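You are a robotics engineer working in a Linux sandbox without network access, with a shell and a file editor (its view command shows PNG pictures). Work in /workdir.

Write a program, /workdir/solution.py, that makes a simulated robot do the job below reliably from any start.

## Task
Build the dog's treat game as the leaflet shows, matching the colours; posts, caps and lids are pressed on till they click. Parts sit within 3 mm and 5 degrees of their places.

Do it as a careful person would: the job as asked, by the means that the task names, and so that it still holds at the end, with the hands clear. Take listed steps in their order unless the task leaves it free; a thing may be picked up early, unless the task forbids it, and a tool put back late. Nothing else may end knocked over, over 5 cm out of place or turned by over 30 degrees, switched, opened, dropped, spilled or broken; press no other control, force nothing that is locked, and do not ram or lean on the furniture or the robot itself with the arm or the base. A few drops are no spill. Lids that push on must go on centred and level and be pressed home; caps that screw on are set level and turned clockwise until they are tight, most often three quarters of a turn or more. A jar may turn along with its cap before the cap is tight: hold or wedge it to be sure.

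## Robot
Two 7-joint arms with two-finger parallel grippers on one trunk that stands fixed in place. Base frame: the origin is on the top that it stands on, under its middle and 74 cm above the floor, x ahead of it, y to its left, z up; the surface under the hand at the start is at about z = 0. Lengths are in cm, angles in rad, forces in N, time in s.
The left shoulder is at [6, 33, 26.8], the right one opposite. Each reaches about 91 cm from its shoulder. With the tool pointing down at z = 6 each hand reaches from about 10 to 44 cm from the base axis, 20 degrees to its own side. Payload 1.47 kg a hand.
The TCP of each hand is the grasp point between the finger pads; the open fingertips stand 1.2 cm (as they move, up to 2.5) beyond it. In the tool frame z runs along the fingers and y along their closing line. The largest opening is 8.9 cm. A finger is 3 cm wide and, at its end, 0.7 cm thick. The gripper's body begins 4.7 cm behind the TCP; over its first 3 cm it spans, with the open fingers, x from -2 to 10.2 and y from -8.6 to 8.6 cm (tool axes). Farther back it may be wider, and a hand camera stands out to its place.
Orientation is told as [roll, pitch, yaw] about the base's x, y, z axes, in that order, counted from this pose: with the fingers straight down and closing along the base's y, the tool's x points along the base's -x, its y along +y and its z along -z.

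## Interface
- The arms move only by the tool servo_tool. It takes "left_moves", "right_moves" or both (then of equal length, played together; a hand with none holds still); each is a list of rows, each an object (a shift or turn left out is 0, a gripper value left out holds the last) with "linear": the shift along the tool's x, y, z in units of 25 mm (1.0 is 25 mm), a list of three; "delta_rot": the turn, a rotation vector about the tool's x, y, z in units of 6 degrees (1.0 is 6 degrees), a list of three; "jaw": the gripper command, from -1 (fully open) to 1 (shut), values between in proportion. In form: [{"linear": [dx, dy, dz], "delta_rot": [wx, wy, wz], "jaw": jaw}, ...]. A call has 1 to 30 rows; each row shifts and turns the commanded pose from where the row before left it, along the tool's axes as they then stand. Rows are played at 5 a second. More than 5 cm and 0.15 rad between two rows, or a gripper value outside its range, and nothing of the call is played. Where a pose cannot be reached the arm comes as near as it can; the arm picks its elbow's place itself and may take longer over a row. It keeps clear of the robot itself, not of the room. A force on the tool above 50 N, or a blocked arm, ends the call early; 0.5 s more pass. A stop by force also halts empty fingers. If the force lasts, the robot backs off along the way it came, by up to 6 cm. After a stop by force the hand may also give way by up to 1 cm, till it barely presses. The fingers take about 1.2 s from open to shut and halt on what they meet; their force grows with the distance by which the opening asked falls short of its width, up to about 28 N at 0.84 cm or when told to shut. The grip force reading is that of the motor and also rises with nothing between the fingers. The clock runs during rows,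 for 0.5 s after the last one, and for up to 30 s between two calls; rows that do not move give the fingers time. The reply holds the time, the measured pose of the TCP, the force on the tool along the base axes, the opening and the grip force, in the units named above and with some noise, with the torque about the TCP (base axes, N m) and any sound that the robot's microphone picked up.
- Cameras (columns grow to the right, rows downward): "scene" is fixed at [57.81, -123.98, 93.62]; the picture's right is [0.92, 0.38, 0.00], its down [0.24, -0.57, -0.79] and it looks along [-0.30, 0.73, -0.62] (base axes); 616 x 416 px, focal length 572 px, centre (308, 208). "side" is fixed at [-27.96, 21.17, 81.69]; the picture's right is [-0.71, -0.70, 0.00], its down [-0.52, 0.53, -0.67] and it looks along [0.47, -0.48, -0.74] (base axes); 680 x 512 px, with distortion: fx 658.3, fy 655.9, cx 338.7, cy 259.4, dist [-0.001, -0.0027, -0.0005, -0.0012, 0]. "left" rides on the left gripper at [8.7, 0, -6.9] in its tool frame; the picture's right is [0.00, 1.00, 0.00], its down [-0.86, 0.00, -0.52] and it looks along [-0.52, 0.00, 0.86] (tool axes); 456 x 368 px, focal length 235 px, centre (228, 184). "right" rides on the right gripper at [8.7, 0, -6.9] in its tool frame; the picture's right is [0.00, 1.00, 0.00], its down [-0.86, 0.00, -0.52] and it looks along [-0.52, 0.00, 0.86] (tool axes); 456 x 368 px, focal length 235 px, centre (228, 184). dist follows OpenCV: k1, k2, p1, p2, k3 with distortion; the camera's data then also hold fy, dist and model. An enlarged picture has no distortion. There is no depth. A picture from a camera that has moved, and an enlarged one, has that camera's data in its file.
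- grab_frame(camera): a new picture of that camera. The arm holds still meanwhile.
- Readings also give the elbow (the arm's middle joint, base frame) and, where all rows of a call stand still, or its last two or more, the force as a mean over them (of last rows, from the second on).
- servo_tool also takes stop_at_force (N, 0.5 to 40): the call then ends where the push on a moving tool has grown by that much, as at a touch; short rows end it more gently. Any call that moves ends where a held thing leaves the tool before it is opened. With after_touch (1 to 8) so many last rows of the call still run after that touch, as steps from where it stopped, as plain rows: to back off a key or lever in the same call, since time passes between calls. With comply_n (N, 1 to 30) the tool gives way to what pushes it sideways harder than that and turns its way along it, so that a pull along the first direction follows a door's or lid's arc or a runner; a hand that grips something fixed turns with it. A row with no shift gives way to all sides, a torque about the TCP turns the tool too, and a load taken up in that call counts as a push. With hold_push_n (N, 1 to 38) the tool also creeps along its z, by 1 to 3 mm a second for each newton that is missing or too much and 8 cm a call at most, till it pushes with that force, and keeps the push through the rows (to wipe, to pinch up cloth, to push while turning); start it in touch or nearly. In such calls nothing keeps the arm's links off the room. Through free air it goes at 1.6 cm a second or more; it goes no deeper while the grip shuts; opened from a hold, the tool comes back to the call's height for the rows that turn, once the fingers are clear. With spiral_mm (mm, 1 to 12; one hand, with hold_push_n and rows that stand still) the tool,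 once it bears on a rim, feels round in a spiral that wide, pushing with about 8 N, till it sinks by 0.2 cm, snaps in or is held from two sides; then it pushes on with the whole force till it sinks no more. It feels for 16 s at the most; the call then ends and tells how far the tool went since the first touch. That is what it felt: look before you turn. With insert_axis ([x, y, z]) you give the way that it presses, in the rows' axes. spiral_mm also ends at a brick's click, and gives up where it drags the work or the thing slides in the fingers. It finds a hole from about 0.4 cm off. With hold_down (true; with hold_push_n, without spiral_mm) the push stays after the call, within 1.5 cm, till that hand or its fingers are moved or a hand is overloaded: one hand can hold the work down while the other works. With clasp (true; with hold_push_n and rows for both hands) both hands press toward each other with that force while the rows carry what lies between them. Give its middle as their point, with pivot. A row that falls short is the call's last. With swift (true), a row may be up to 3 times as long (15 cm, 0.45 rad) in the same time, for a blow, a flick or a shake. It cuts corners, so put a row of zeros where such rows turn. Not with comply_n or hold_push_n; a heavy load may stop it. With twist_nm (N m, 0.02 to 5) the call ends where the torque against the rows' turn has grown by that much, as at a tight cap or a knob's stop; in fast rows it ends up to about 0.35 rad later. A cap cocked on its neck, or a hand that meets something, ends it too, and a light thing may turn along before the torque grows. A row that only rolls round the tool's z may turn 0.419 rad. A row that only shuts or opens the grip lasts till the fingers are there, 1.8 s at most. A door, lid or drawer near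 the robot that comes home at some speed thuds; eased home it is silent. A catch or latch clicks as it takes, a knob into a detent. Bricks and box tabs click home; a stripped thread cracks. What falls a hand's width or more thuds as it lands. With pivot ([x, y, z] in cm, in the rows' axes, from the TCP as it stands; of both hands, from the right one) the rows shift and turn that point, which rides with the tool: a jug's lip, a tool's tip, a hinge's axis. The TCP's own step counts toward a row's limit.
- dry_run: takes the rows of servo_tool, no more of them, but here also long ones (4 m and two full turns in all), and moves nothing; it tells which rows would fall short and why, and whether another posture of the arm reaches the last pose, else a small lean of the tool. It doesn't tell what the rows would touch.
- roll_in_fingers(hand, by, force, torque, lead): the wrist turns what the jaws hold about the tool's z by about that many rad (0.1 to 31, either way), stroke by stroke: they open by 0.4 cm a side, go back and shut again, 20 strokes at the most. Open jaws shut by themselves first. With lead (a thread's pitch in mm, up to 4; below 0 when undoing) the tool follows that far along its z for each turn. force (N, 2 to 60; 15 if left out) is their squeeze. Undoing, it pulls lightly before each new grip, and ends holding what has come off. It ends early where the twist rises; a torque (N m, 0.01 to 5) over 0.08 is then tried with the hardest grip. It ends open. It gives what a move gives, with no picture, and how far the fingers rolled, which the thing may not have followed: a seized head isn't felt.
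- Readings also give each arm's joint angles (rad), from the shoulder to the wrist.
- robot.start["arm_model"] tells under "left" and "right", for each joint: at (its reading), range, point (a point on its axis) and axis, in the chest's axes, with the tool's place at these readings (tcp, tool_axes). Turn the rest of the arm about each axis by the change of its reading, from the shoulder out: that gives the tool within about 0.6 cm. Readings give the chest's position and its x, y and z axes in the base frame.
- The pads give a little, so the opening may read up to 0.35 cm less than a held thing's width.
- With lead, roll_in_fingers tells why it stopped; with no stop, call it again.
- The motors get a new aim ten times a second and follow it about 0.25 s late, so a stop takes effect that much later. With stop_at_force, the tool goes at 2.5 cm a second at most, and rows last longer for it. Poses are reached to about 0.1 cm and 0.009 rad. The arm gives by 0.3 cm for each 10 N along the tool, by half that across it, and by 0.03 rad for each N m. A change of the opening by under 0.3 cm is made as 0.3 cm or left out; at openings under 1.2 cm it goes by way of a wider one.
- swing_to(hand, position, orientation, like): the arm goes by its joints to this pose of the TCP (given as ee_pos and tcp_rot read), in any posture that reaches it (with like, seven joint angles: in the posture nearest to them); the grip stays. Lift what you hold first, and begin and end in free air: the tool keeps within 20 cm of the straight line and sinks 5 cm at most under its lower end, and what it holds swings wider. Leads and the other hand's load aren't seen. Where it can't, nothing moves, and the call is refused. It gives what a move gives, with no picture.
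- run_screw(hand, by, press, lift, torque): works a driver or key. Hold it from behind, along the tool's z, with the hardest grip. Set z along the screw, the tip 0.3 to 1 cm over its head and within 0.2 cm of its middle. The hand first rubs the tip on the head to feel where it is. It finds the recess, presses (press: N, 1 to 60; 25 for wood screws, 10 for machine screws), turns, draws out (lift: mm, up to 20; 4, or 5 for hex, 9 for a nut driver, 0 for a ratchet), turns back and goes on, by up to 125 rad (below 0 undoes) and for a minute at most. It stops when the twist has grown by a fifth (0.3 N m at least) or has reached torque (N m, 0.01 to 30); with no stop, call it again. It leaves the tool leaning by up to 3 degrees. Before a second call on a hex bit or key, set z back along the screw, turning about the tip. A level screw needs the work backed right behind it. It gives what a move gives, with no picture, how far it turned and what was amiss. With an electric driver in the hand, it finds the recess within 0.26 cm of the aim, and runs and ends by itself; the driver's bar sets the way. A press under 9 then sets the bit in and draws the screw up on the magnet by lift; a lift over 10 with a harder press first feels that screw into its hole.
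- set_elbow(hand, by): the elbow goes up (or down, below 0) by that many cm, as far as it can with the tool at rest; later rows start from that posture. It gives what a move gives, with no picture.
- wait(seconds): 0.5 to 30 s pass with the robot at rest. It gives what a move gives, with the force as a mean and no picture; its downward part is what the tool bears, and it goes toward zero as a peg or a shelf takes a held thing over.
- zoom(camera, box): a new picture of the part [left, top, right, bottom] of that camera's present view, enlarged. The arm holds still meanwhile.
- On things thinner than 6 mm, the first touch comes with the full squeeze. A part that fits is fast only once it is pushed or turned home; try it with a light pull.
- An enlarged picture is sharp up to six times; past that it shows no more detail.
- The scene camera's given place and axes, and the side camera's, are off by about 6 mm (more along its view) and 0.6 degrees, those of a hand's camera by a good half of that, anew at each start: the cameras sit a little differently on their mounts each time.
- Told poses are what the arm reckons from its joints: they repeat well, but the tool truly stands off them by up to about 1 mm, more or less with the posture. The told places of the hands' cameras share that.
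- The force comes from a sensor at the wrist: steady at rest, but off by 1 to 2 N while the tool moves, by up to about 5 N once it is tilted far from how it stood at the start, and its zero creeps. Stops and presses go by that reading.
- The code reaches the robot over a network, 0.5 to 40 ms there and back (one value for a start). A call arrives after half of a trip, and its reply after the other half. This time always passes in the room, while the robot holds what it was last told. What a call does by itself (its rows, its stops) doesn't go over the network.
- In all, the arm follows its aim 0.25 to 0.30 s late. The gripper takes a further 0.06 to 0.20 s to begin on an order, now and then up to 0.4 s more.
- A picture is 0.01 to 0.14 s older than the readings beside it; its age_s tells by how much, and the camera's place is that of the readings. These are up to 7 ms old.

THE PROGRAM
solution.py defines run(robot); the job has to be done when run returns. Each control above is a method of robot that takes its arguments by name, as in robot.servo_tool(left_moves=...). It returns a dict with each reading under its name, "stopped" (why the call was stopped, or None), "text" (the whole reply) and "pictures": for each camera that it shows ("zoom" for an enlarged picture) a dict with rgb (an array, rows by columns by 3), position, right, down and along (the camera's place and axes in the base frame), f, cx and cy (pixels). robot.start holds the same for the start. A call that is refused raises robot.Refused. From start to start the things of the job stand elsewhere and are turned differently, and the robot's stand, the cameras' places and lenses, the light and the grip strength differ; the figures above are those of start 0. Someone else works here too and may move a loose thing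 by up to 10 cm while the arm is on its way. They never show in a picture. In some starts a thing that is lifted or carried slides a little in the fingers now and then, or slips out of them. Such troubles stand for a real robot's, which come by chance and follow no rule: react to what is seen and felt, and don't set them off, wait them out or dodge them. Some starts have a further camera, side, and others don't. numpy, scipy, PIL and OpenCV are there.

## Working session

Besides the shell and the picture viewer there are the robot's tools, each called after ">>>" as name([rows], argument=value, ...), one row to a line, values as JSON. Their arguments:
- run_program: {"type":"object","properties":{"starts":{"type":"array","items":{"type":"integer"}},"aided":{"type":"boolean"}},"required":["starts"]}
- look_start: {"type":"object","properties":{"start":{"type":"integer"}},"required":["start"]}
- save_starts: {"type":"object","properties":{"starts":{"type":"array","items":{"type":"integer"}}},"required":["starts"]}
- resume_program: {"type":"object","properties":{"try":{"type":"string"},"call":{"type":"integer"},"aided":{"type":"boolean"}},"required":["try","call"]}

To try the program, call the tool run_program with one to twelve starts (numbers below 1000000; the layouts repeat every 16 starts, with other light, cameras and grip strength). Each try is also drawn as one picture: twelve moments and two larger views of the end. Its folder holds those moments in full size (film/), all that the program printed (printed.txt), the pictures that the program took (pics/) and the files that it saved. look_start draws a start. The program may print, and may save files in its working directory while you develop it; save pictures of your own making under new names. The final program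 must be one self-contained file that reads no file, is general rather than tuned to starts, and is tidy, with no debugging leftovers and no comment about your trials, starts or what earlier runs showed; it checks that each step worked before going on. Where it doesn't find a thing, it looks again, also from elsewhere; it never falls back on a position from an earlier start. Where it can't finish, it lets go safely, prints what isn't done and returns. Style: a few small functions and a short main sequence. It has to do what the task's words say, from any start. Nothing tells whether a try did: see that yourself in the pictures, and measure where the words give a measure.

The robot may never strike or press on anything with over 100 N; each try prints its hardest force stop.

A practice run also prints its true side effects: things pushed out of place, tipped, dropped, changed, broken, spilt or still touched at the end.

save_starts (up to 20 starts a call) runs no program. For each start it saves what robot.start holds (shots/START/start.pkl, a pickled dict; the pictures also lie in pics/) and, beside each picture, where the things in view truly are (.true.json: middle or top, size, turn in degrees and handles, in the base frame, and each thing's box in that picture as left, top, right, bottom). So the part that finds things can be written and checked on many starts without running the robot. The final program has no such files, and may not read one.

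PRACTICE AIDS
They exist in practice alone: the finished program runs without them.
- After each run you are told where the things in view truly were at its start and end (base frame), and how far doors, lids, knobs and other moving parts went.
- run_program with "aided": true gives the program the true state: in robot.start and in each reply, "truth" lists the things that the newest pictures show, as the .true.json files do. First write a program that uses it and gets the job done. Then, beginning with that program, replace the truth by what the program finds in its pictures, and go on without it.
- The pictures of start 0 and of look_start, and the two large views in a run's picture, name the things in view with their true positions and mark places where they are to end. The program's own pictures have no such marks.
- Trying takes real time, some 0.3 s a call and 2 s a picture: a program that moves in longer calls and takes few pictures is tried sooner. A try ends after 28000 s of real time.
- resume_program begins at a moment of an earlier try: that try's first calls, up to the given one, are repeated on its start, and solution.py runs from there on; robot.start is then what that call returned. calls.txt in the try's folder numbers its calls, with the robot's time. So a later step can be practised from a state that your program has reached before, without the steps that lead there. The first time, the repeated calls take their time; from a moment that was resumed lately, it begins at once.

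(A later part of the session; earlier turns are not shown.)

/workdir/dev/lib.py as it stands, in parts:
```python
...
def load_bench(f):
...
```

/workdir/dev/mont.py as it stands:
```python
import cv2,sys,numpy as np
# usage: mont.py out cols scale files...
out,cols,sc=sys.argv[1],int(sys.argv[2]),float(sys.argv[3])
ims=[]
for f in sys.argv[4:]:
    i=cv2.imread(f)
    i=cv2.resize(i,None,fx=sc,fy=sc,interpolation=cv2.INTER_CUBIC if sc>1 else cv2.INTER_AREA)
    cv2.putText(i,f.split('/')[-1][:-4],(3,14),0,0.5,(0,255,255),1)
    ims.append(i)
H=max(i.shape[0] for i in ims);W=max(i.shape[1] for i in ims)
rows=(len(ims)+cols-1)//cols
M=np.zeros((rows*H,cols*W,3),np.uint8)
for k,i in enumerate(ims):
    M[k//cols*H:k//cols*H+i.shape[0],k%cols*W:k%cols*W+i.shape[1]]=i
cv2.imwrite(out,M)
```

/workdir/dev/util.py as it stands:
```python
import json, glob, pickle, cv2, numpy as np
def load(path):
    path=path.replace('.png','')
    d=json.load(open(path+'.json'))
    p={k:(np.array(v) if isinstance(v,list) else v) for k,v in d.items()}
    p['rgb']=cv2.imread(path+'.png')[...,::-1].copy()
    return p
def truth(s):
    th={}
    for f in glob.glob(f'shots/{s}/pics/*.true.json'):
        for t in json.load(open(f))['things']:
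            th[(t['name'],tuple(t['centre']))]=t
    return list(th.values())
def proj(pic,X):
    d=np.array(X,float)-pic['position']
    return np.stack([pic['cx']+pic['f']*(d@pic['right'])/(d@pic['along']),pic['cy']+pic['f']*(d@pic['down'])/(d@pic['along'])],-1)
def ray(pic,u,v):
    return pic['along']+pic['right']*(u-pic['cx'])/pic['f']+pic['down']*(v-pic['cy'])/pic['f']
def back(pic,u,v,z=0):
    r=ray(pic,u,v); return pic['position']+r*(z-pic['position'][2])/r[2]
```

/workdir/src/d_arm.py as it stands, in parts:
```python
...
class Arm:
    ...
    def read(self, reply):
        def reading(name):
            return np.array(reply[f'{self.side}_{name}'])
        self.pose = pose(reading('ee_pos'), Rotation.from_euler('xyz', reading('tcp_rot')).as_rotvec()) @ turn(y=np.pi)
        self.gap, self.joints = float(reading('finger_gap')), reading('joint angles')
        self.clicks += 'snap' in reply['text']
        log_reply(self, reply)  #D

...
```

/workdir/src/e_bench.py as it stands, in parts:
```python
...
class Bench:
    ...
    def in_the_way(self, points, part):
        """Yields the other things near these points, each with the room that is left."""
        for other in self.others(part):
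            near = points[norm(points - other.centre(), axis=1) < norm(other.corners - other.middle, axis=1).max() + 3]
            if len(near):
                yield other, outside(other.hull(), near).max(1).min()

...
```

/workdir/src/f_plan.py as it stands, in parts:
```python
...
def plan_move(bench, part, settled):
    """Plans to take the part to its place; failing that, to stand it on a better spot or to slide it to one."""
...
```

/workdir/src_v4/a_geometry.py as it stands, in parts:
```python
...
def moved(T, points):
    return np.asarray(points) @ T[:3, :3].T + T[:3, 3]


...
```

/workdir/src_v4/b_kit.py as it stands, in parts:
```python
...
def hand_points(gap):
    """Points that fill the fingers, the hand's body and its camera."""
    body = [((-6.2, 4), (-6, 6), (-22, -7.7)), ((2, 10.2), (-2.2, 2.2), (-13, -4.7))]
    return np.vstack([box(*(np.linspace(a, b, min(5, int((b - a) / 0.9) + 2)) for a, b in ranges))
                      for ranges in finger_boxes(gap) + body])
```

>>> resume_program(try="024_start71", call=70, aided=true)

```text
start 71: the program ran to its end; ended at 550 s after 281 calls; force stops 0; side effects: none; picture: runs/025_start71/film.png
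truly, at the start (base frame, cm): treat game board middle [24.6, -23.3, 1.4], turned -103.0 degrees; green cup middle [33.8, -45.8, 2.3], turned 106.0 degrees; green cup middle [22.3, -47.2, 2.3], turned 97.0 degrees; green cup middle [39.9, -58.5, 2.3], turned 108.0 degrees; treat tube middle [14.1, -49.5, 5.0], turned -105.0 degrees; treat tube middle [21.9, -62.7, 5.0], turned -78.0 degrees; red post middle [12.3, 11.4, 6.0], turned -73.0 degrees; red post cap middle [23.7, 15.0, 1.0], turned -122.0 degrees; yellow post middle [11.7, 2.5, 6.0], turned -120.0 degrees; yellow post cap middle [41.4, -5.9, 1.0], turned -70.0 degrees; blue post middle [21.4, -2.9, 6.0], turned -90.0 degrees; blue post cap middle [29.1, -0.6, 1.0], turned -88.0 degrees; orange lid middle [43.2, 2.1, 0.8], turned 85.0 degrees; orange lid middle [33.4, 10.6, 0.8], turned 118.0 degrees; leaflet middle [59.7, -24.2, 13.3], turned -93.0 degrees
truly, at the end (base frame, cm): treat game board middle [24.7, -23.2, 1.4], turned -104.0 degrees; green cup middle [33.8, -45.8, 2.3], turned 106.0 degrees; green cup middle [22.3, -47.2, 2.3], turned 97.0 degrees; green cup middle [39.9, -58.5, 2.3], turned 108.0 degrees; treat tube middle [14.1, -49.5, 5.0], turned -105.0 degrees; treat tube middle [21.9, -62.7, 5.0], turned -78.0 degrees; red post middle [30.8, -14.9, 6.9], turned -104.0 degrees; red post cap middle [23.7, 15.0, 1.0], turned -122.0 degrees; yellow post middle [11.7, 2.5, 6.0], turned -120.0 degrees; yellow post cap middle [41.4, -5.9, 1.0], turned -70.0 degrees; blue post middle [21.4, -2.9, 6.0], turned -90.0 degrees; blue post cap middle [29.1, -0.6, 1.0], turned -88.0 degrees; orange lid middle [43.2, 2.1, 0.8], turned 85.0 degrees; orange lid middle [33.4, 10.6, 0.8], turned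 118.0 degrees; leaflet middle [59.7, -24.2, 13.3], turned -93.0 degrees
red post: it is not where it was
red post: it slipped out of the fingers
red post: it slipped out of the fingers
red post: it slipped out of the fingers
RESULT red post True
```

>>> resume_program(try="024_start68", call=339, aided=true)

```text
start 68: the program ran to its end; ended at 1114 s after 349 calls; force stops 0; side effects: yellow post was dropped, not set down; treat tube1 was dropped, not set down; red post was dropped, not set down; picture: runs/026_start68/film.png
truly, at the start (base frame, cm): treat game board middle [25.8, -26.7, 1.4], turned -81.0 degrees; green cup middle [37.3, -48.9, 2.3], turned 88.0 degrees; green cup middle [29.9, -55.5, 2.3], turned 114.0 degrees; green cup middle [24.7, -64.4, 2.3], turned 61.0 degrees; treat tube middle [17.4, -49.6, 5.0], turned -98.0 degrees; treat tube middle [14.2, -62.4, 5.0], turned -99.0 degrees; red post middle [12.4, 8.0, 6.0], turned -100.0 degrees; red post cap middle [17.8, 0.6, 1.0], turned -62.0 degrees; yellow post middle [10.2, -5.2, 6.0], turned -94.0 degrees; yellow post cap middle [16.3, -6.3, 1.0], turned -71.0 degrees; blue post middle [10.3, -10.4, 6.0], turned -86.0 degrees; blue post cap middle [34.3, -6.1, 1.0], turned -54.0 degrees; orange lid middle [27.3, 5.4, 0.8], turned 71.0 degrees; orange lid middle [39.3, 1.0, 0.8], turned 81.0 degrees; leaflet middle [57.6, -24.0, 13.3], turned -82.0 degrees
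truly, at the end (base frame, cm): treat game board middle [25.9, -26.7, 1.4], turned -81.0 degrees; green cup middle [37.6, -49.0, 2.3], turned 91.0 degrees; green cup middle [29.9, -55.6, 2.3], turned 114.0 degrees; green cup middle [24.7, -64.4, 2.3], turned 61.0 degrees; treat tube middle [17.4, -49.6, 5.0], turned -98.0 degrees; treat tube middle [29.2, -21.3, 9.1], turned -81.0 degrees; red post middle [28.4, -16.6, 6.9], turned -81.0 degrees; red post cap middle [17.8, 0.6, 1.0], turned -62.0 degrees; yellow post middle [29.8, -26.1, 6.9], turned -81.0 degrees; yellow post cap middle [16.3, -6.3, 1.0], turned -71.0 degrees; blue post middle [31.3, -35.5, 6.9], turned 99.0 degrees; blue post cap middle [34.5, -6.0, 1.0], turned -55.0 degrees; orange lid middle [27.3, 5.4, 0.8], turned 71.0 degrees; orange lid middle [39.3, 1.0, 0.8], turned 81.0 degrees; leaflet middle [57.6, -24.0, 13.3], turned -82.0 degrees
tube: stopped in row 7 (right hand): the force on the tool changed by as much as was asked; the commanded pose now lies on the row's line, as far along as the tool got
tube: the fingers closed to 5.2 cm
tube: it slipped out of the fingers
tube: it did not go in
RESULT tube True
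```

>>> resume_program(try="024_start69", call=287, aided=true)

```text
start 69: the program ran to its end; ended at 926 s after 278 calls; force stops 0; side effects: none; picture: runs/027_start69/film.png
truly, at the start (base frame, cm): treat game board middle [30.7, -23.3, 1.4], turned -89.0 degrees; green cup middle [39.6, -44.7, 2.3], turned 98.0 degrees; green cup middle [34.6, -53.0, 2.3], turned 56.0 degrees; green cup middle [40.6, -65.6, 2.3], turned 67.0 degrees; treat tube middle [17.8, -47.4, 5.0], turned -114.0 degrees; treat tube middle [19.7, -61.0, 5.0], turned -101.0 degrees; red post middle [12.6, 11.3, 6.0], turned -113.0 degrees; red post cap middle [20.8, 10.8, 1.0], turned -98.0 degrees; yellow post middle [12.6, -8.6, 6.0], turned -94.0 degrees; yellow post cap middle [27.0, 5.3, 1.0], turned -87.0 degrees; blue post middle [20.7, 0.9, 6.0], turned -84.0 degrees; blue post cap middle [26.1, -4.2, 1.0], turned -101.0 degrees; orange lid middle [33.3, -3.5, 0.8], turned 112.0 degrees; orange lid middle [29.7, 13.5, 0.8], turned 120.0 degrees; leaflet middle [59.9, -30.1, 13.3], turned -81.0 degrees
truly, at the end (base frame, cm): treat game board middle [32.7, -13.2, 1.4], turned -75.0 degrees; green cup middle [39.6, -44.7, 2.3], turned 98.0 degrees; green cup middle [34.6, -53.0, 2.3], turned 56.0 degrees; green cup middle [40.6, -65.6, 2.3], turned 67.0 degrees; treat tube middle [17.8, -47.4, 5.0], turned -114.0 degrees; treat tube middle [19.7, -61.0, 5.0], turned -101.0 degrees; red post middle [34.0, -2.9, 6.9], turned -75.0 degrees; red post cap middle [20.8, 10.8, 1.0], turned -98.0 degrees; yellow post middle [36.5, -12.2, 6.9], turned -74.0 degrees; yellow post cap middle [27.0, 5.9, 1.0], turned -91.0 degrees; blue post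 middle [39.0, -21.4, 6.9], turned 105.0 degrees; blue post cap middle [24.9, 1.7, 1.0], turned -75.0 degrees; orange lid middle [32.0, 4.2, 0.8], turned 116.0 degrees; orange lid middle [29.7, 13.5, 0.8], turned 120.0 degrees; leaflet middle [60.1, -30.1, 13.3], turned -82.0 degrees
blue post: it did not stand up
blue post: it slipped out of the fingers
RESULT blue post True
```

```bash
cd /workdir; ls runs | tail -4; for r in 027_start69 025_start71 026_start68; do echo "## $r"; grep "TROUBLE\|^plan\|no reach\|truth\|   !\|^slid\|fit.* board\|set down" runs/$r/log.txt | cut -c1-170 | head -48; done
```

```text
024_start77
025_start71
026_start68
027_start69
## 027_start69
fit#1 t=461.4 board 0.88 [ 30.8  -23.27   1.44] -89.06
    truth blue post [ 0.    0.06 -0.14] 90 90
plan blue post left 22.32 drag [64.34 -0.92  5.97 -2.22  0.    0.  ] [54.55 -0.78  5.97 -2.36  0.    0.  ]
slid [ 0.08 -0.37 -0.49]
fit#3 t=520.4 board 0.14 [ 31.72 -24.33   1.66] -95.65
fit#4 t=520.4 board 0.94 [ 32.58 -13.27   1.51] -75.37
    truth blue post [-0.01 -0.05 -0.03] 90 90
plan blue post left 28.05 stand [54.71 -0.78  2.89 -0.62 -0.09 -0.12] [49.   -0.6   2.89 -0.   -0.   -0.15]
plan blue post left 18.06 stand [54.74 -0.78  2.91 -0.62 -0.09 -0.12] [49.   -0.6   2.89 -0.   -0.   -0.15]
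set down [0.04 0.05 0.03] [ 0.76  0.34 -0.15  2.31  0.13  0.35 -0.1 ]
plan blue post left 14.24 stand [50.19 -0.6   3.11  0.   -0.    0.52] [49.   -0.6   6.42 -0.   -0.   -1.05]
plan blue post left 4.73 stand [50.08 -0.6   3.06 -0.01  0.    0.52] [49.   -0.6   6.43 -0.   -0.   -1.05]
set down [0.01 0.01 0.24] [ 0.33  0.65  0.29  2.67  0.06 -1.21 -0.19]
plan blue post left 1.13 build [50.67 -0.6  11.43  0.01 -0.   -0.  ] [63.66 -1.03 12.37  1.28 -0.   -0.  ]
plan blue post left 32.68 stand [50.27 -0.6  11.27  0.   -0.   -0.  ] [49.   -0.6  11.45  1.84 -0.   -0.  ]
set down [-0.02 -0.    1.1 ] [ 1.03  0.21 -0.45  2.12  0.12  0.83  1.75]
plan blue post left 33.96 stand [49.15 -0.61 11.81 -1.29  0.5   0.14] [49.   -0.6   2.66 -1.3  -1.01 -0.28]
plan blue post left 23.88 stand [49.12 -0.61 11.72 -1.29  0.5   0.15] [49.   -0.6   2.66 -1.3  -1.01 -0.28]
set down [-0.02 -0.07 -0.06] [ 0.55  0.67 -0.38  2.04  1.37  1.35 -2.67]
plan blue post left 32.51 stand [50.63 -0.7   2.73 -1.21  0.   -0.  ] [49.   -0.6   2.73 -1.3   0.    0.  ]
plan blue post left 22.67 stand [50.76 -0.7   2.66 -1.19  0.   -0.  ] [49.   -0.6   2.74 -1.3   0.    0.  ]
set down [-0.03 -0.   -0.14] [ 0.61  0.4  -0.01  2.17  0.    0.57 -1.3 ]
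TROUBLE 1 t=723.9 blue post it did not stand up
fit#11 t=736.7 board 0.96 [ 32.54 -13.28   1.52] -75.33
    truth blue post [ 0.02 -0.09 -0.08] 90 90
plan blue post left 18.79 stand [47.9  -0.5   3.11  1.74 -0.51 -0.09] [49.   -0.6  11.42 -1.3  -1.01 -0.28]
plan blue post right 24.45 stand [54.67  0.75  3.1   0.49  0.28 -0.53] [49.   -1.08  6.51  1.3  -0.94  0.26]
plan blue post right 11.49 stand [54.76  0.75  3.04  0.49  0.28 -0.53] [49.   -1.08  6.52  1.3  -0.94  0.26]
   ! t=796.4 stopped in row 1 (right hand): the held thing left the tool; the commanded pose is now the measured one []
TROUBLE 2 t=796.4 blue post it slipped out of the fingers
fit#15 t=807.2 board 0.92 [ 32.57 -13.22   1.42] -75.20
    truth blue post [-0.04  0.02 -0.  ] 90 90
plan blue post right 20.50 stand [55.31  0.74  3.11 -2.62  0.26 -0.45] [49.   -1.08  6.42  1.3   1.01 -0.28]
plan blue post right 10.48 stand [55.36  0.74  3.04 -2.63  0.26 -0.45] [49.   -1.08  6.43  1.3   1.01 -0.28]
set down [ 0.05 -0.02 -0.01] [-1.23  0.54 -0.26  2.08  1.28  1.29 -2.59]
plan blue post right 0.33 build [49.46 -1.05 11.43  1.27 -0.   -0.  ] [34.85  0.34 12.28 -0.08 -0.   -0.  ]
plan blue post right -9.69 build [50.13 -1.01 11.36  1.22  0.    0.  ] [34.85  0.34 12.28 -0.08 -0.   -0.  ]
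fit#20 t=895.9 board 0.92 [ 32.57 -13.22   1.47] -75.25
fit#21 t=895.9 board 0.00 [ 32.57 -13.22   1.47] -75.25
   ! t=921.2 stopped in row 18 (right hand): the force on the tool changed by as much as was asked; the commanded pose now  ['heard: snap']
fit#22 t=923.5 board 0.95 [ 32.64 -13.19   1.47] -74.89
## 025_start71
fit#1 t=123.6 board 0.93 [ 24.58 -23.31   1.48] -103.50
    truth red post [ 0.03 -0.07  0.08] 90 91
no reach right 21.61 [48.32  1.34  3.11  0.46 -0.23  0.47] [36.    0.18  6.42  1.3   1.01 -0.28] True
no reach right 21.65 [48.42  1.34  3.11 -2.68 -0.27  0.54] [36.    0.18  6.52  1.3  -0.94  0.26] True
no reach right 23.14 [48.56  1.34  3.06 -2.68 -0.33  0.67] [36.    0.18  6.68  1.3  -0.79  0.22] True
no reach right 27.49 [51.91  1.37  2.73 -2.72  0.    0.  ] [36.    0.18  2.73 -1.84  0.   -0.  ] True
no reach right 27.51 [51.7   1.37  2.89  0.43  0.06 -0.14] [36.    0.18  2.89  1.3   0.14 -0.04] True
no reach right 28.46 [48.64  1.34  2.94 -2.68 -0.4   0.81] [36.    0.18  6.77  1.3  -0.65  0.18] True
plan red post right 29.29 stand [51.7   1.37  2.89 -2.71  0.06 -0.14] [36.    0.18  2.89 -1.84  0.14 -0.04]
plan red post right 19.35 stand [51.83  1.37  2.91 -2.71  0.06 -0.14] [36.    0.18  2.88 -1.84  0.14 -0.04]
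set down [-0.01  0.    0.03] [ 0.27  0.07 -0.11  2.67  0.4   0.4   1.45]
plan red post right 12.33 stand [36.32  0.21  3.11  1.27 -0.5   0.15] [36.    0.18 11.42  1.3   1.01 -0.28]
plan red post right 2.32 stand [36.26  0.21  3.08  1.27 -0.5   0.15] [36.    0.18 11.43  1.3   1.01 -0.28]
TROUBLE 1 t=208.6 red post it is not where it was
fit#5 t=223.6 board 0.93 [ 24.55 -23.33   1.46] -103.49
    truth red post [-0.2   0.04  0.07] 90 89
plan red post right 13.31 drag [38.91 -0.01  6.38  0.79  0.43 -0.42] [34.26  0.13  6.38  0.65  0.36 -0.48]
slid [ 0.64  0.13 -0.52]
fit#7 t=267.9 board 0.93 [ 24.55 -23.3    1.51] -103.50
    truth red post [-0.1  -0.05  0.12] 90 91
plan red post right 16.62 stand [37.66  0.29  3.11 -1.96 -0.55  0.23] [49.   -0.94 11.52  1.3  -0.94  0.26]
plan red post right 6.59 stand [37.69  0.29  3.17 -1.97 -0.55  0.23] [49.   -0.94 11.53  1.3  -0.93  0.26]
TROUBLE 2 t=310.3 red post it slipped out of the fingers
   ! t=312.9 stopped in row 1 (right hand): the held thing left the tool; the commanded pose is now the measured one []
fit#10 t=325.1 board 0.92 [ 24.56 -23.32   1.48] -103.51
    truth red post [-0.03 -0.06  0.06] 90 90
plan red post right 21.97 stand [37.7   0.3   3.11  1.17 -0.48  0.2 ] [49.   -0.94 11.42  1.3   1.01 -0.28]
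plan red post right 11.96 stand [37.72  0.3   3.06  1.17 -0.48  0.2 ] [49.   -0.94 11.43  1.3   1.   -0.28]
   ! t=367.0 stopped in row 10 (right hand): the held thing left the tool; the commanded pose is now the measured one ['heard: thud']
TROUBLE 3 t=367.0 red post it slipped out of the fingers
fit#13 t=374.3 board 0.92 [ 24.55 -23.3    1.47] -103.49
    truth red post [-0.11  0.01 -0.03] 90 90
plan red post right 28.09 stand [38.34  0.24  2.73 -2.01  0.    0.  ] [49.   -0.94  2.73 -1.84  0.   -0.  ]
plan red post right 18.10 stand [38.37  0.24  2.8  -2.01 -0.   -0.  ] [49.   -0.94  2.73 -1.84 -0.    0.  ]
   ! t=426.6 stopped in row 4 (right hand): the held thing left the tool; the commanded pose is now the measured one []
TROUBLE 4 t=426.6 red post it slipped out of the fingers
fit#16 t=442.8 board 0.93 [ 24.55 -23.32   1.47] -103.50
    truth red post [-0.13 -0.02 -0.05] 90 90
plan red post right 13.38 stand [52.39 -0.93  3.11  1.05 -0.45  0.26] [49.   -0.94 11.42  1.3   1.01 -0.28]
plan red post right 3.38 stand [52.46 -0.93  3.1   1.05 -0.45  0.26] [49.   -0.94 11.43  1.3   1.01 -0.28]
set down [ 0.01 -0.02 -0.01] [-1.33  0.4  -0.01  2.11  1.15  1.23 -2.46]
plan red post right 0.17 build [49.44 -0.91 11.43 -0.3  -0.    0.  ] [30.59  0.63 12.3  -0.87 -0.   -0.  ]
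plan red post right -9.82 build [49.39 -0.91 11.36 -0.3  -0.    0.  ] [30.58  0.63 12.31 -0.87 -0.01 -0.  ]
fit#21 t=529.0 board 0.98 [ 24.57 -23.29   1.52] -103.48
fit#22 t=529.0 board 0.00 [ 24.57 -23.28   1.52] -103.49
   ! t=542.5  ['heard: snap']
fit#23 t=546.8 board 0.96 [ 24.61 -23.29   1.51] -103.60
## 026_start68
fit#1 t=554.8 board 0.91 [ 25.92 -26.6    1.45] -81.12
    truth treat tube [ 0.1   0.09 -0.04] 90 90
plan tube right 28.85 push [34.01 -0.25  5.6   0.64 -0.   -0.  ] [28.69 -0.39  5.6   0.78 -0.   -0.  ]
slid [-0.04  0.03 -0.01]
fit#3 t=597.8 board 0.92 [ 25.92 -26.59   1.44] -81.07
    truth treat tube [ 0.11  0.11 -0.02] 90 90
plan tube right 34.46 stand [23.92 -0.62  3.33  1.02  0.    0.  ] [49.   -0.66  3.33  1.3   0.   -0.  ]
plan tube right 24.68 stand [23.89 -0.63  3.29  1.02  0.   -0.  ] [49.   -0.66  3.33  1.3   0.   -0.  ]
set down [ 0.03  0.   -0.05] [-0.37  0.4  -0.29  2.16  0.2   0.6  -1.44]
plan tube right 18.06 stand [49.25 -0.64  3.18  1.28 -0.5   0.15] [49.   -0.66  4.67  1.3   1.01 -0.28]
plan tube right 8.07 stand [49.24 -0.64  3.17  1.28 -0.5   0.15] [49.   -0.66  4.67  1.3   1.02 -0.28]
TROUBLE 1 t=667.5 tube stopped in row 7 (right hand): the force on the tool changed by as much as was asked; the commanded pose now lies on the row's line, as far along a
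fit#7 t=682.7 board 0.92 [ 25.92 -26.61   1.45] -81.08
    truth treat tube [ 0.09  0.14 -0.04] 90 95
plan tube right 25.65 stand [50.92 -0.55  3.33 -2.   -0.    0.  ] [49.   -0.94  3.33  1.84  0.    0.  ]
plan tube right 15.63 stand [50.91 -0.56  3.39 -1.99  0.    0.  ] [49.   -0.94  3.34  1.84 -0.   -0.  ]
set down [-0.01 -0.14  0.07] [-0.89  0.38 -0.05  2.16  0.04  0.59 -1.87]
plan tube right 15.58 stand [47.99 -0.85  3.18 -1.39  0.51  0.09] [49.   -0.94  4.67 -1.3  -1.01 -0.28]
plan tube right 5.58 stand [48.05 -0.84  3.12 -1.4   0.51  0.09] [49.   -0.94  4.68 -1.3  -1.01 -0.28]
TROUBLE 2 t=770.5 tube the fingers closed to 5.2 cm
fit#11 t=787.1 board 0.92 [ 25.93 -26.62   1.44] -81.06
    truth treat tube [-0.01  0.09  0.05] 90 95
plan tube right 25.47 stand [48.54 -0.94  3.33  1.81  0.   -0.  ] [49.   -1.08  3.33 -1.84 -0.    0.  ]
plan tube right 15.47 stand [48.52 -0.94  3.38  1.81 -0.   -0.  ] [49.   -1.08  3.33 -1.84  0.   -0.  ]
set down [ 0.02 -0.02  0.05] [-0.7   0.41 -0.38  2.16  0.26  0.61  1.66]
plan tube right 12.93 stand [49.28 -1.06  3.18  1.28 -0.5   0.15] [49.   -1.08 10.17  1.3   1.01 -0.28]
plan tube right 2.92 stand [49.31 -1.06  3.16  1.27 -0.5   0.15] [49.   -1.08 10.17  1.3   1.01 -0.28]
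set down [-0.02 -0.02 -0.  ] [-1.08  0.47 -0.43  2.09  1.28  1.36 -2.54]
plan tube right 0.32 build [49.26 -1.06  8.93 -0.18 -0.    0.  ] [25.92  0.47 12.98  1.26 -0.   -0.  ]
plan tube right -9.67 build [49.32 -1.06  8.97 -0.12  0.   -0.  ] [25.92  0.47 12.98  1.26 -0.   -0.  ]
   ! t=913.4 stopped in row 7 (right hand): the held thing left the tool; the commanded pose is now the measured one ['heard: thud']
TROUBLE 3 t=913.4 tube it slipped out of the fingers
fit#16 t=925.2 board 0.91 [ 25.9  -26.6    1.44] -81.07
    truth treat tube [0.12 0.13 0.01] 0 0
plan tube right 0.32 build [49.46 -1.06  8.93  0.16  0.    0.  ] [25.9   0.47 12.98  1.26  0.   -0.  ]
plan tube right -9.66 build [49.47 -1.06  8.98  0.16  0.    0.  ] [25.9   0.47 12.98  1.26  0.   -0.  ]
fit#20 t=971.3 board 0.92 [ 25.92 -26.61   1.49] -81.09
fit#22 t=984.3 board 0.93 [ 25.93 -26.61   1.47] -81.08
fit#24 t=997.1 board 0.94 [ 25.93 -26.64   1.48] -81.09
fit#26 t=1009.3 board 0.94 [ 25.94 -26.62   1.48] -81.08
TROUBLE 4 t=1020.3 tube it did not go in
set down [-0.02  0.06  0.05] [-0.67  0.31 -0.4   2.09  0.16  0.8  -0.36]
fit#27 t=1051.7 board 0.92 [ 25.93 -26.62   1.42] -81.09
    truth treat tube [0.06 0.1  0.02] 0 0
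plan tube right 0.71 build [49.33 -1.05  8.93  0.14  0.    0.  ] [25.92  0.47 12.96 -1.88  0.   -0.  ]
plan tube right -9.27 build [49.35 -1.06  8.99  0.15  0.    0.  ] [25.92  0.47 12.96 -1.88  0.   -0.  ]
fit#31 t=1099.2 board 0.92 [ 25.94 -26.61   1.51] -81.07
fit#32 t=1110.8 board 0.96 [ 25.95 -26.63   1.5 ] -81.09
```

View /workdir/runs/027_start69/film.png

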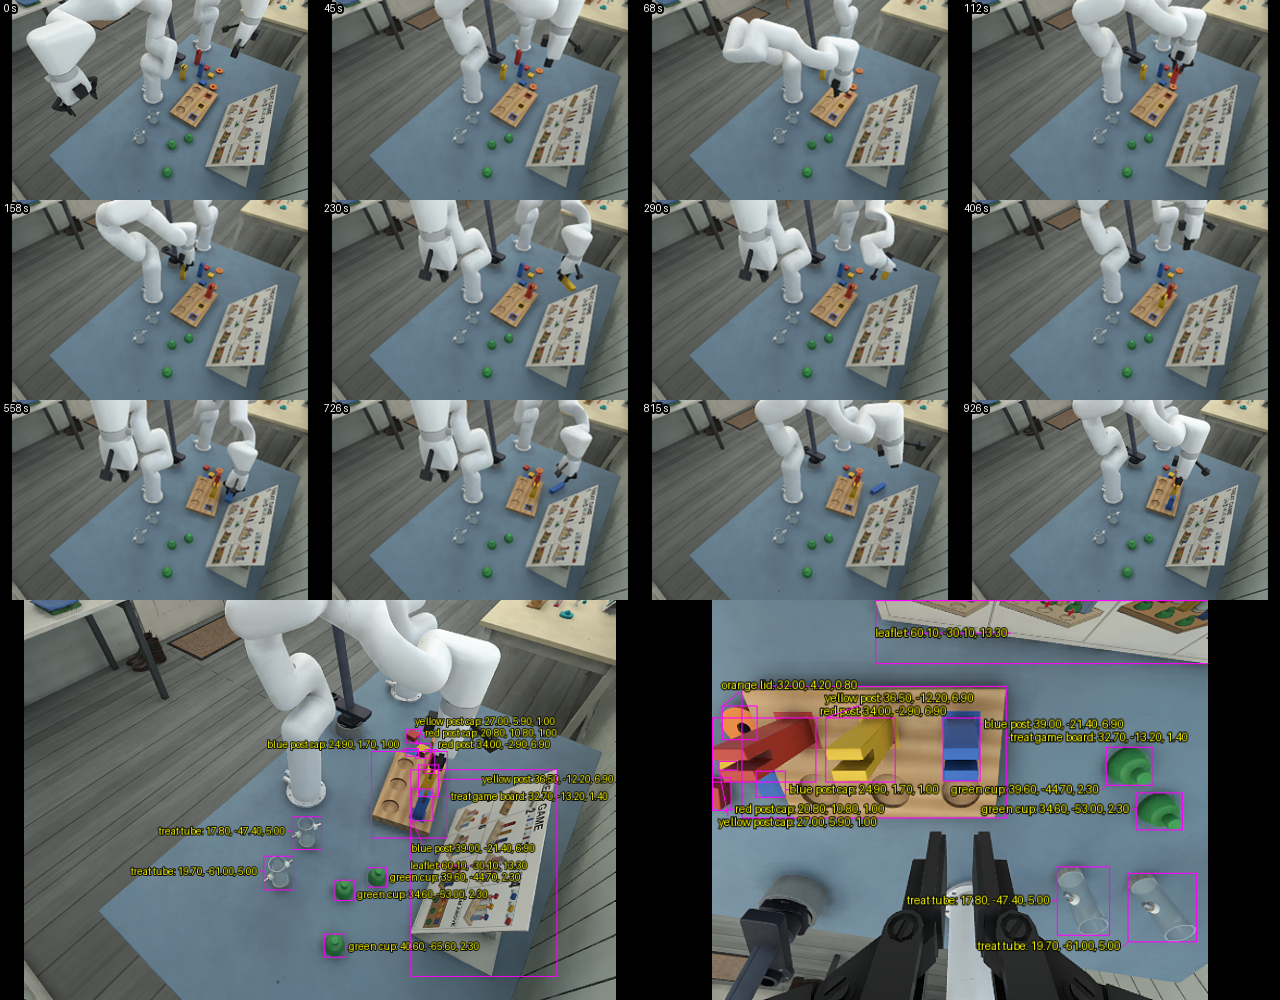

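```bash
cd /workdir && awk '{t=substr($1,3)+0} t>480 && t<512' runs/027_start69/moves.txt | cut -c1-330; grep "^orient" runs/027_start69/log.txt; cat > dev/t17.py <<'E'
exec(open('/workdir/dev/lib.py').read())
Arm.reaches=lambda s,p:True; Arm.park=lambda s,c:setattr(s,'parked',True)
b,p,tr=load_bench('runs/024_start69/trouble5.pkl')
for a in b.arms: a.mishaps=[]; a.load=None
pl=plan_move(b,p,False)
for s in np.linspace(0,1,7):
    T=pl.grasp+(pl.release-pl.grasp)*s
    print(round(s,2),T[:3,3],[(str(o),round(float(r),1)) for o,r in b.in_the_way(moved(T,hand_points(0)),p) if r<3])
E
python3 dev/t17.py
```

```text
t=485.5 right p=[16.31, -59.11, 44.92] F=[0.5, 0.3, 0.1] gap=0.0 q=[-0.429, -0.658, -0.424, 1.894, -0.257, 1.852, 0.347] el=[-7.72, -29.1, 52.91]  []
t=486.3 left p=[33.04, 39.88, 45.19] F=[-0.1, 0.1, 0.5] gap=0.0 q=[0.658, -0.702, -0.469, 1.885, -0.325, 1.887, 0.442] el=[-4.69, 44.19, 52.19]  []
t=487.5 left p=[33.06, 39.86, 45.17] F=[0.1, 0.5, -0.3] gap=0.0 q=[0.243, -0.604, -0.272, 1.899, -0.171, 1.824, 0.23] el=[-5.8, 37.39, 53.79]  []
t=494.2 left p=[47.59, -11.21, 32.92] F=[0.0, 0.5, -0.3] gap=0.0 q=[0.848, 0.51, -0.052, 1.061, 0.024, 1.573, -2.018] el=[18.7, 19.01, 49.8]  []
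t=497.1 left p=[44.76, -18.34, 15.13] F=[-0.1, -0.2, -0.3] gap=0.0 q=[0.915, 0.668, 0.014, 1.316, -0.01, 1.157, -2.211] el=[19.52, 15.3, 46.49]  []
t=501.4 left p=[44.89, -18.13, 5.93] F=[0.0, 0.4, 0.3] gap=0.0 q=[0.899, 0.775, 0.03, 1.412, -0.026, 0.958, -2.206] el=[20.99, 13.91, 44.1]  []
t=507.6 left p=[44.98, -5.61, 5.48] F=[0.5, -3.9, 4.7] gap=0.0 q=[0.747, 0.489, 0.04, 1.913, -0.038, 0.737, -2.332] el=[19.4, 20.4, 50.19]  []
t=509.6 left p=[44.98, -5.61, 5.48] F=[0.0, -3.6, 4.9] gap=0.0 q=[0.747, 0.489, 0.04, 1.913, -0.038, 0.737, -2.332] el=[19.4, 20.4, 50.19]  []
t=510.8 left p=[44.95, -5.27, 8.95] F=[-0.1, 0.8, -0.1] gap=0.0 q=[0.726, 0.421, 0.054, 1.906, -0.03, 0.817, -2.349] el=[18.29, 21.71, 51.39]  []
orient blue post [ 0.   -0.12  0.   -0.12]
orient blue post [ 0.01 -0.12  0.02 -0.13]
orient blue post [ 0.   -0.07  0.   -0.06]
orient blue post [-0.01 -0.08  0.   -0.02]
orient blue post [-0.05 -0.08  0.   -0.01]
orient blue post [ 0.   -0.04 -0.03 -0.07]
orient blue post [ 0.   -0.06  0.   -0.05]
orient blue post [ 0.01 -0.14  0.01 -0.13]
orient blue post [-0.02 -0.07  0.   -0.02]
orient blue post [ 0.   -0.07  0.   -0.06]
orient blue post [ 0.01 -0.11  0.04 -0.11]
orient blue post [-0.   -0.07  0.   -0.02]
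orient blue post [ 0.18 -0.06  0.   -0.01]
orient blue post [ 0.07 -0.04  0.   -0.02]
plan blue post left 25.59 drag [64.19 -0.92  5.92 -2.22  0.    0.  ] [54.42 -0.77  5.92 -2.37  0.    0.  ]
0.0 [ 44.9  -18.06   5.92] [('red post', 0.8), ('yellow post', 1.4)]
0.17 [ 44.9  -15.89   5.92] [('red post', -1.4)]
0.33 [ 44.9  -13.73   5.92] [('red post', -1.4)]
0.5 [ 44.9  -11.56   5.92] [('red post', -1.3)]
0.67 [44.9  -9.39  5.92] [('red post', 0.5)]
0.83 [44.9  -7.23  5.92] [('red post', 2.7)]
1.0 [44.9  -5.06  5.92] []
```

```bash
cd /workdir && grep -v "search\|^find" runs/026_start68/log.txt | awk '/t=971/{c=1} c' | cut -c1-200 | head -50; sed -n '/t=208/,+3p' runs/025_start71/log.txt | head; grep -B6 "TROUBLE 1" runs/025_start71/log.txt | cut -c1-160
```

```text
fit#19 t=971.3 tube 0.65 [ 29.03 -21.16  19.26] -82.32 [0.12 0.06 8.96][ -0.11   0.55 178.98] [0.05 0.03 8.89][ -0.19   0.32 179.86]
fit#20 t=971.3 board 0.92 [ 25.92 -26.61   1.49] -81.09
over [-0.71  0.71  0.  ] [-0.27 -0.07  4.7 ] [-0.26  0.13 -0.03]
lowered [-0.71  0.71  0.  ] [-0.8   1.07  1.7 ] [ 0.26  0.31 -0.03]
fit#21 t=984.3 tube 0.66 [ 29.09 -21.2   19.24] -83.07 [0.12 0.04 8.96][ -0.19   0.52 178.06] [0.12 0.06 8.96][ -0.11   0.55 178.98]
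fit#22 t=984.3 board 0.93 [ 25.93 -26.61   1.47] -81.08
over [0.71 0.71 0.  ] [-0.11  0.54  4.77] [ 0.3  -0.19  0.13]
lowered [0.71 0.71 0.  ] [0.47 0.27 1.67] [-0.16 -0.32  0.01]
fit#23 t=997.1 tube 0.72 [ 29.11 -21.12  19.24] -84.71 [0.23 0.06 8.93][ -1.86   0.55 176.18] [0.12 0.04 8.96][ -0.19   0.52 178.06]
fit#24 t=997.1 board 0.94 [ 25.93 -26.64   1.48] -81.09
over [-0.71  0.71  0.  ] [-0.4  -0.05  5.82] [-0.2  -0.05  0.15]
lowered [-0.71  0.71  0.  ] [-0.28  0.02  0.32] [-0.2  -0.05  0.15]
fit#25 t=1009.3 tube 0.74 [ 29.12 -21.07  19.14] -85.24 [0.25 0.08 8.94][ -2.37   0.41 175.53] [0.23 0.06 8.93][ -1.86   0.55 176.18]
fit#26 t=1009.3 board 0.94 [ 25.94 -26.62   1.48] -81.08
over [0.71 0.71 0.  ] [-0.82  0.69  6.04] [ 0.24 -0.   -0.09]
lowered [0.71 0.71 0.  ] [0.49 1.29 0.74] [ 0.24 -0.   -0.09]
TROUBLE 4 t=1020.3 tube it did not go in
carry 26.22
set down [-0.02  0.06  0.05] [-0.67  0.31 -0.4   2.09  0.16  0.8  -0.36]
fit#27 t=1051.7 board 0.92 [ 25.93 -26.62   1.42] -81.09
orient tube [0. 0. 0. 0.]
fit#28 t=1069.9 tube 0.74 [ 30.36 -75.9    5.02] 127.58 [ 30.36 -75.89   0.02][ -0.01  -0.12 127.58]
    truth treat tube [0.06 0.1  0.02] 0 0
error tube [-54.17   7.25  -3.96] [ 0.13  0.02 28.67]
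===== tube
plan tube right 0.71 build [49.33 -1.05  8.93  0.14  0.    0.  ] [25.92  0.47 12.96 -1.88  0.   -0.  ]
orient tube [0. 0. 0. 0.]
fit#29 t=1079.6 tube 0.77 [ 30.31 -75.95   5.06] 128.01
plan tube right -9.27 build [49.35 -1.06  8.99  0.15  0.    0.  ] [25.92  0.47 12.96 -1.88  0.   -0.  ]
last look 0.81 0.03
carry 26.19
fit#30 t=1099.2 tube 0.75 [ 29.3  -21.43  19.32] 98.99 [0.04 0.01 8.9 ][   0.45   -0.45 -179.89] [0.05 0.04 8.92][   0.63   -0.35 -179.98]
fit#31 t=1099.2 board 0.92 [ 25.94 -26.61   1.51] -81.07
over [ 0.71 -0.71  0.  ] [0.33 0.81 4.93] [-0.08  0.26  0.07]
lowered [ 0.71 -0.71  0.  ] [ -0.02  -0.28 -25.47] [ 0.09 -0.14 -0.04]
fit#32 t=1110.8 board 0.96 [ 25.95 -26.63   1.5 ] -81.09
fit#33 t=1110.8 tube 0.81 [ 29.21 -21.35   9.21] 98.83
error tube [-0.08 -0.05  0.1 ] [ 0.05  0.55 -0.07]
TROUBLE 1 t=208.6 red post it is not where it was
fit#5 t=223.6 board 0.93 [ 24.55 -23.33   1.46] -103.49
   search red post 0.51
   search red post 0.58
   search green cup 0.59
find green cup 0.72 [ 39.81 -58.62   2.28]
orient red post [ 0.25 -0.02 -0.02  0.  ]
fit#4 t=202.1 red post 0.97 [ 40.99 -30.88   1.5 ] 81.45
plan red post right 2.32 stand [36.26  0.21  3.08  1.27 -0.5   0.15] [36.    0.18 11.43  1.3   1.01 -0.28]
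last look 0.00 0.00
TROUBLE 1 t=208.6 red post it is not where it was
```

```bash
cd /workdir && grep "^fit.*blue post" runs/027_start69/log.txt | cut -c1-90; ls runs/027_start69/pics/*zoom.png | sort -V | head -30 | tr '\n' ' '; python3 dev/mont.py dev/m.png 4 1 $(ls runs/027_start69/pics/*zoom.png | sort -V | head -8)
```

```text
fit#2 t=476.1 blue post 0.85 [ 44.9  -18.24   1.36] 14.17 [ 43.44 -12.42   1.34][89.21 11.
fit#5 t=536.3 blue post 0.95 [45.09 -6.25  1.47] 9.64 [44.08 -0.33  1.46][89.69  7.47  7.6
fit#6 t=545.3 blue post 0.99 [45.09 -6.28  1.51] 9.74
fit#7 t=580.6 blue post 0.99 [47.    4.99  1.46] 55.30
fit#8 t=615.7 blue post 0.99 [47.49  4.64  5.81] 55.68
fit#9 t=656.8 blue post 0.99 [46.4   5.36  5.9 ] 161.26
fit#10 t=696.5 blue post 0.91 [44.62 -0.29  1.42] 161.67
fit#12 t=751.2 blue post 0.99 [46.22  4.81  1.42] 161.07 [44.27 -0.87  1.43][ -20.46  117.
fit#13 t=762.6 blue post 1.00 [46.18  4.76  1.51] 161.09
fit#14 t=783.0 blue post 0.99 [46.17  4.89  1.44] 161.36
fit#16 t=821.8 blue post 0.97 [46.96  4.72  1.5 ] 162.06 [48.81 10.42  1.48][ -19.65 -117.
fit#17 t=836.3 blue post 0.97 [46.96  4.8   1.44] 162.05
fit#18 t=877.4 blue post 0.95 [ 32.45 -75.58   5.91] -78.14
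fit#19 t=895.9 blue post 0.95 [ 38.95 -21.48  20.58] -75.23 [ 0.05  0.06 11.32][ -0.37  -0
fit#23 t=923.5 blue post 0.90 [ 39.03 -21.4    6.86] -74.91
runs/027_start69/pics/342_zoom.png runs/027_start69/pics/347_zoom.png runs/027_start69/pics/372_zoom.png runs/027_start69/pics/376_zoom.png runs/027_start69/pics/382_zoom.png runs/027_start69/pics/404_zoom.png runs/027_start69/pics/426_zoom.png runs/027_start69/pics/451_zoom.png runs/027_start69/pics/474_zoom.png runs/027_start69/pics/506_zoom.png runs/027_start69/pics/510_zoom.png runs/027_start69/pics/516_zoom.png runs/027_start69/pics/526_zoom.png runs/027_start69/pics/552_zoom.png runs/027_start69/pics/556_zoom.png runs/027_start69/pics/564_zoom.png runs/027_start69/pics/587_zoom.png runs/027_start69/pics/600_zoom.png runs/027_start69/pics/601_zoom.png runs/027_start69/pics/617_zoom.png 
```

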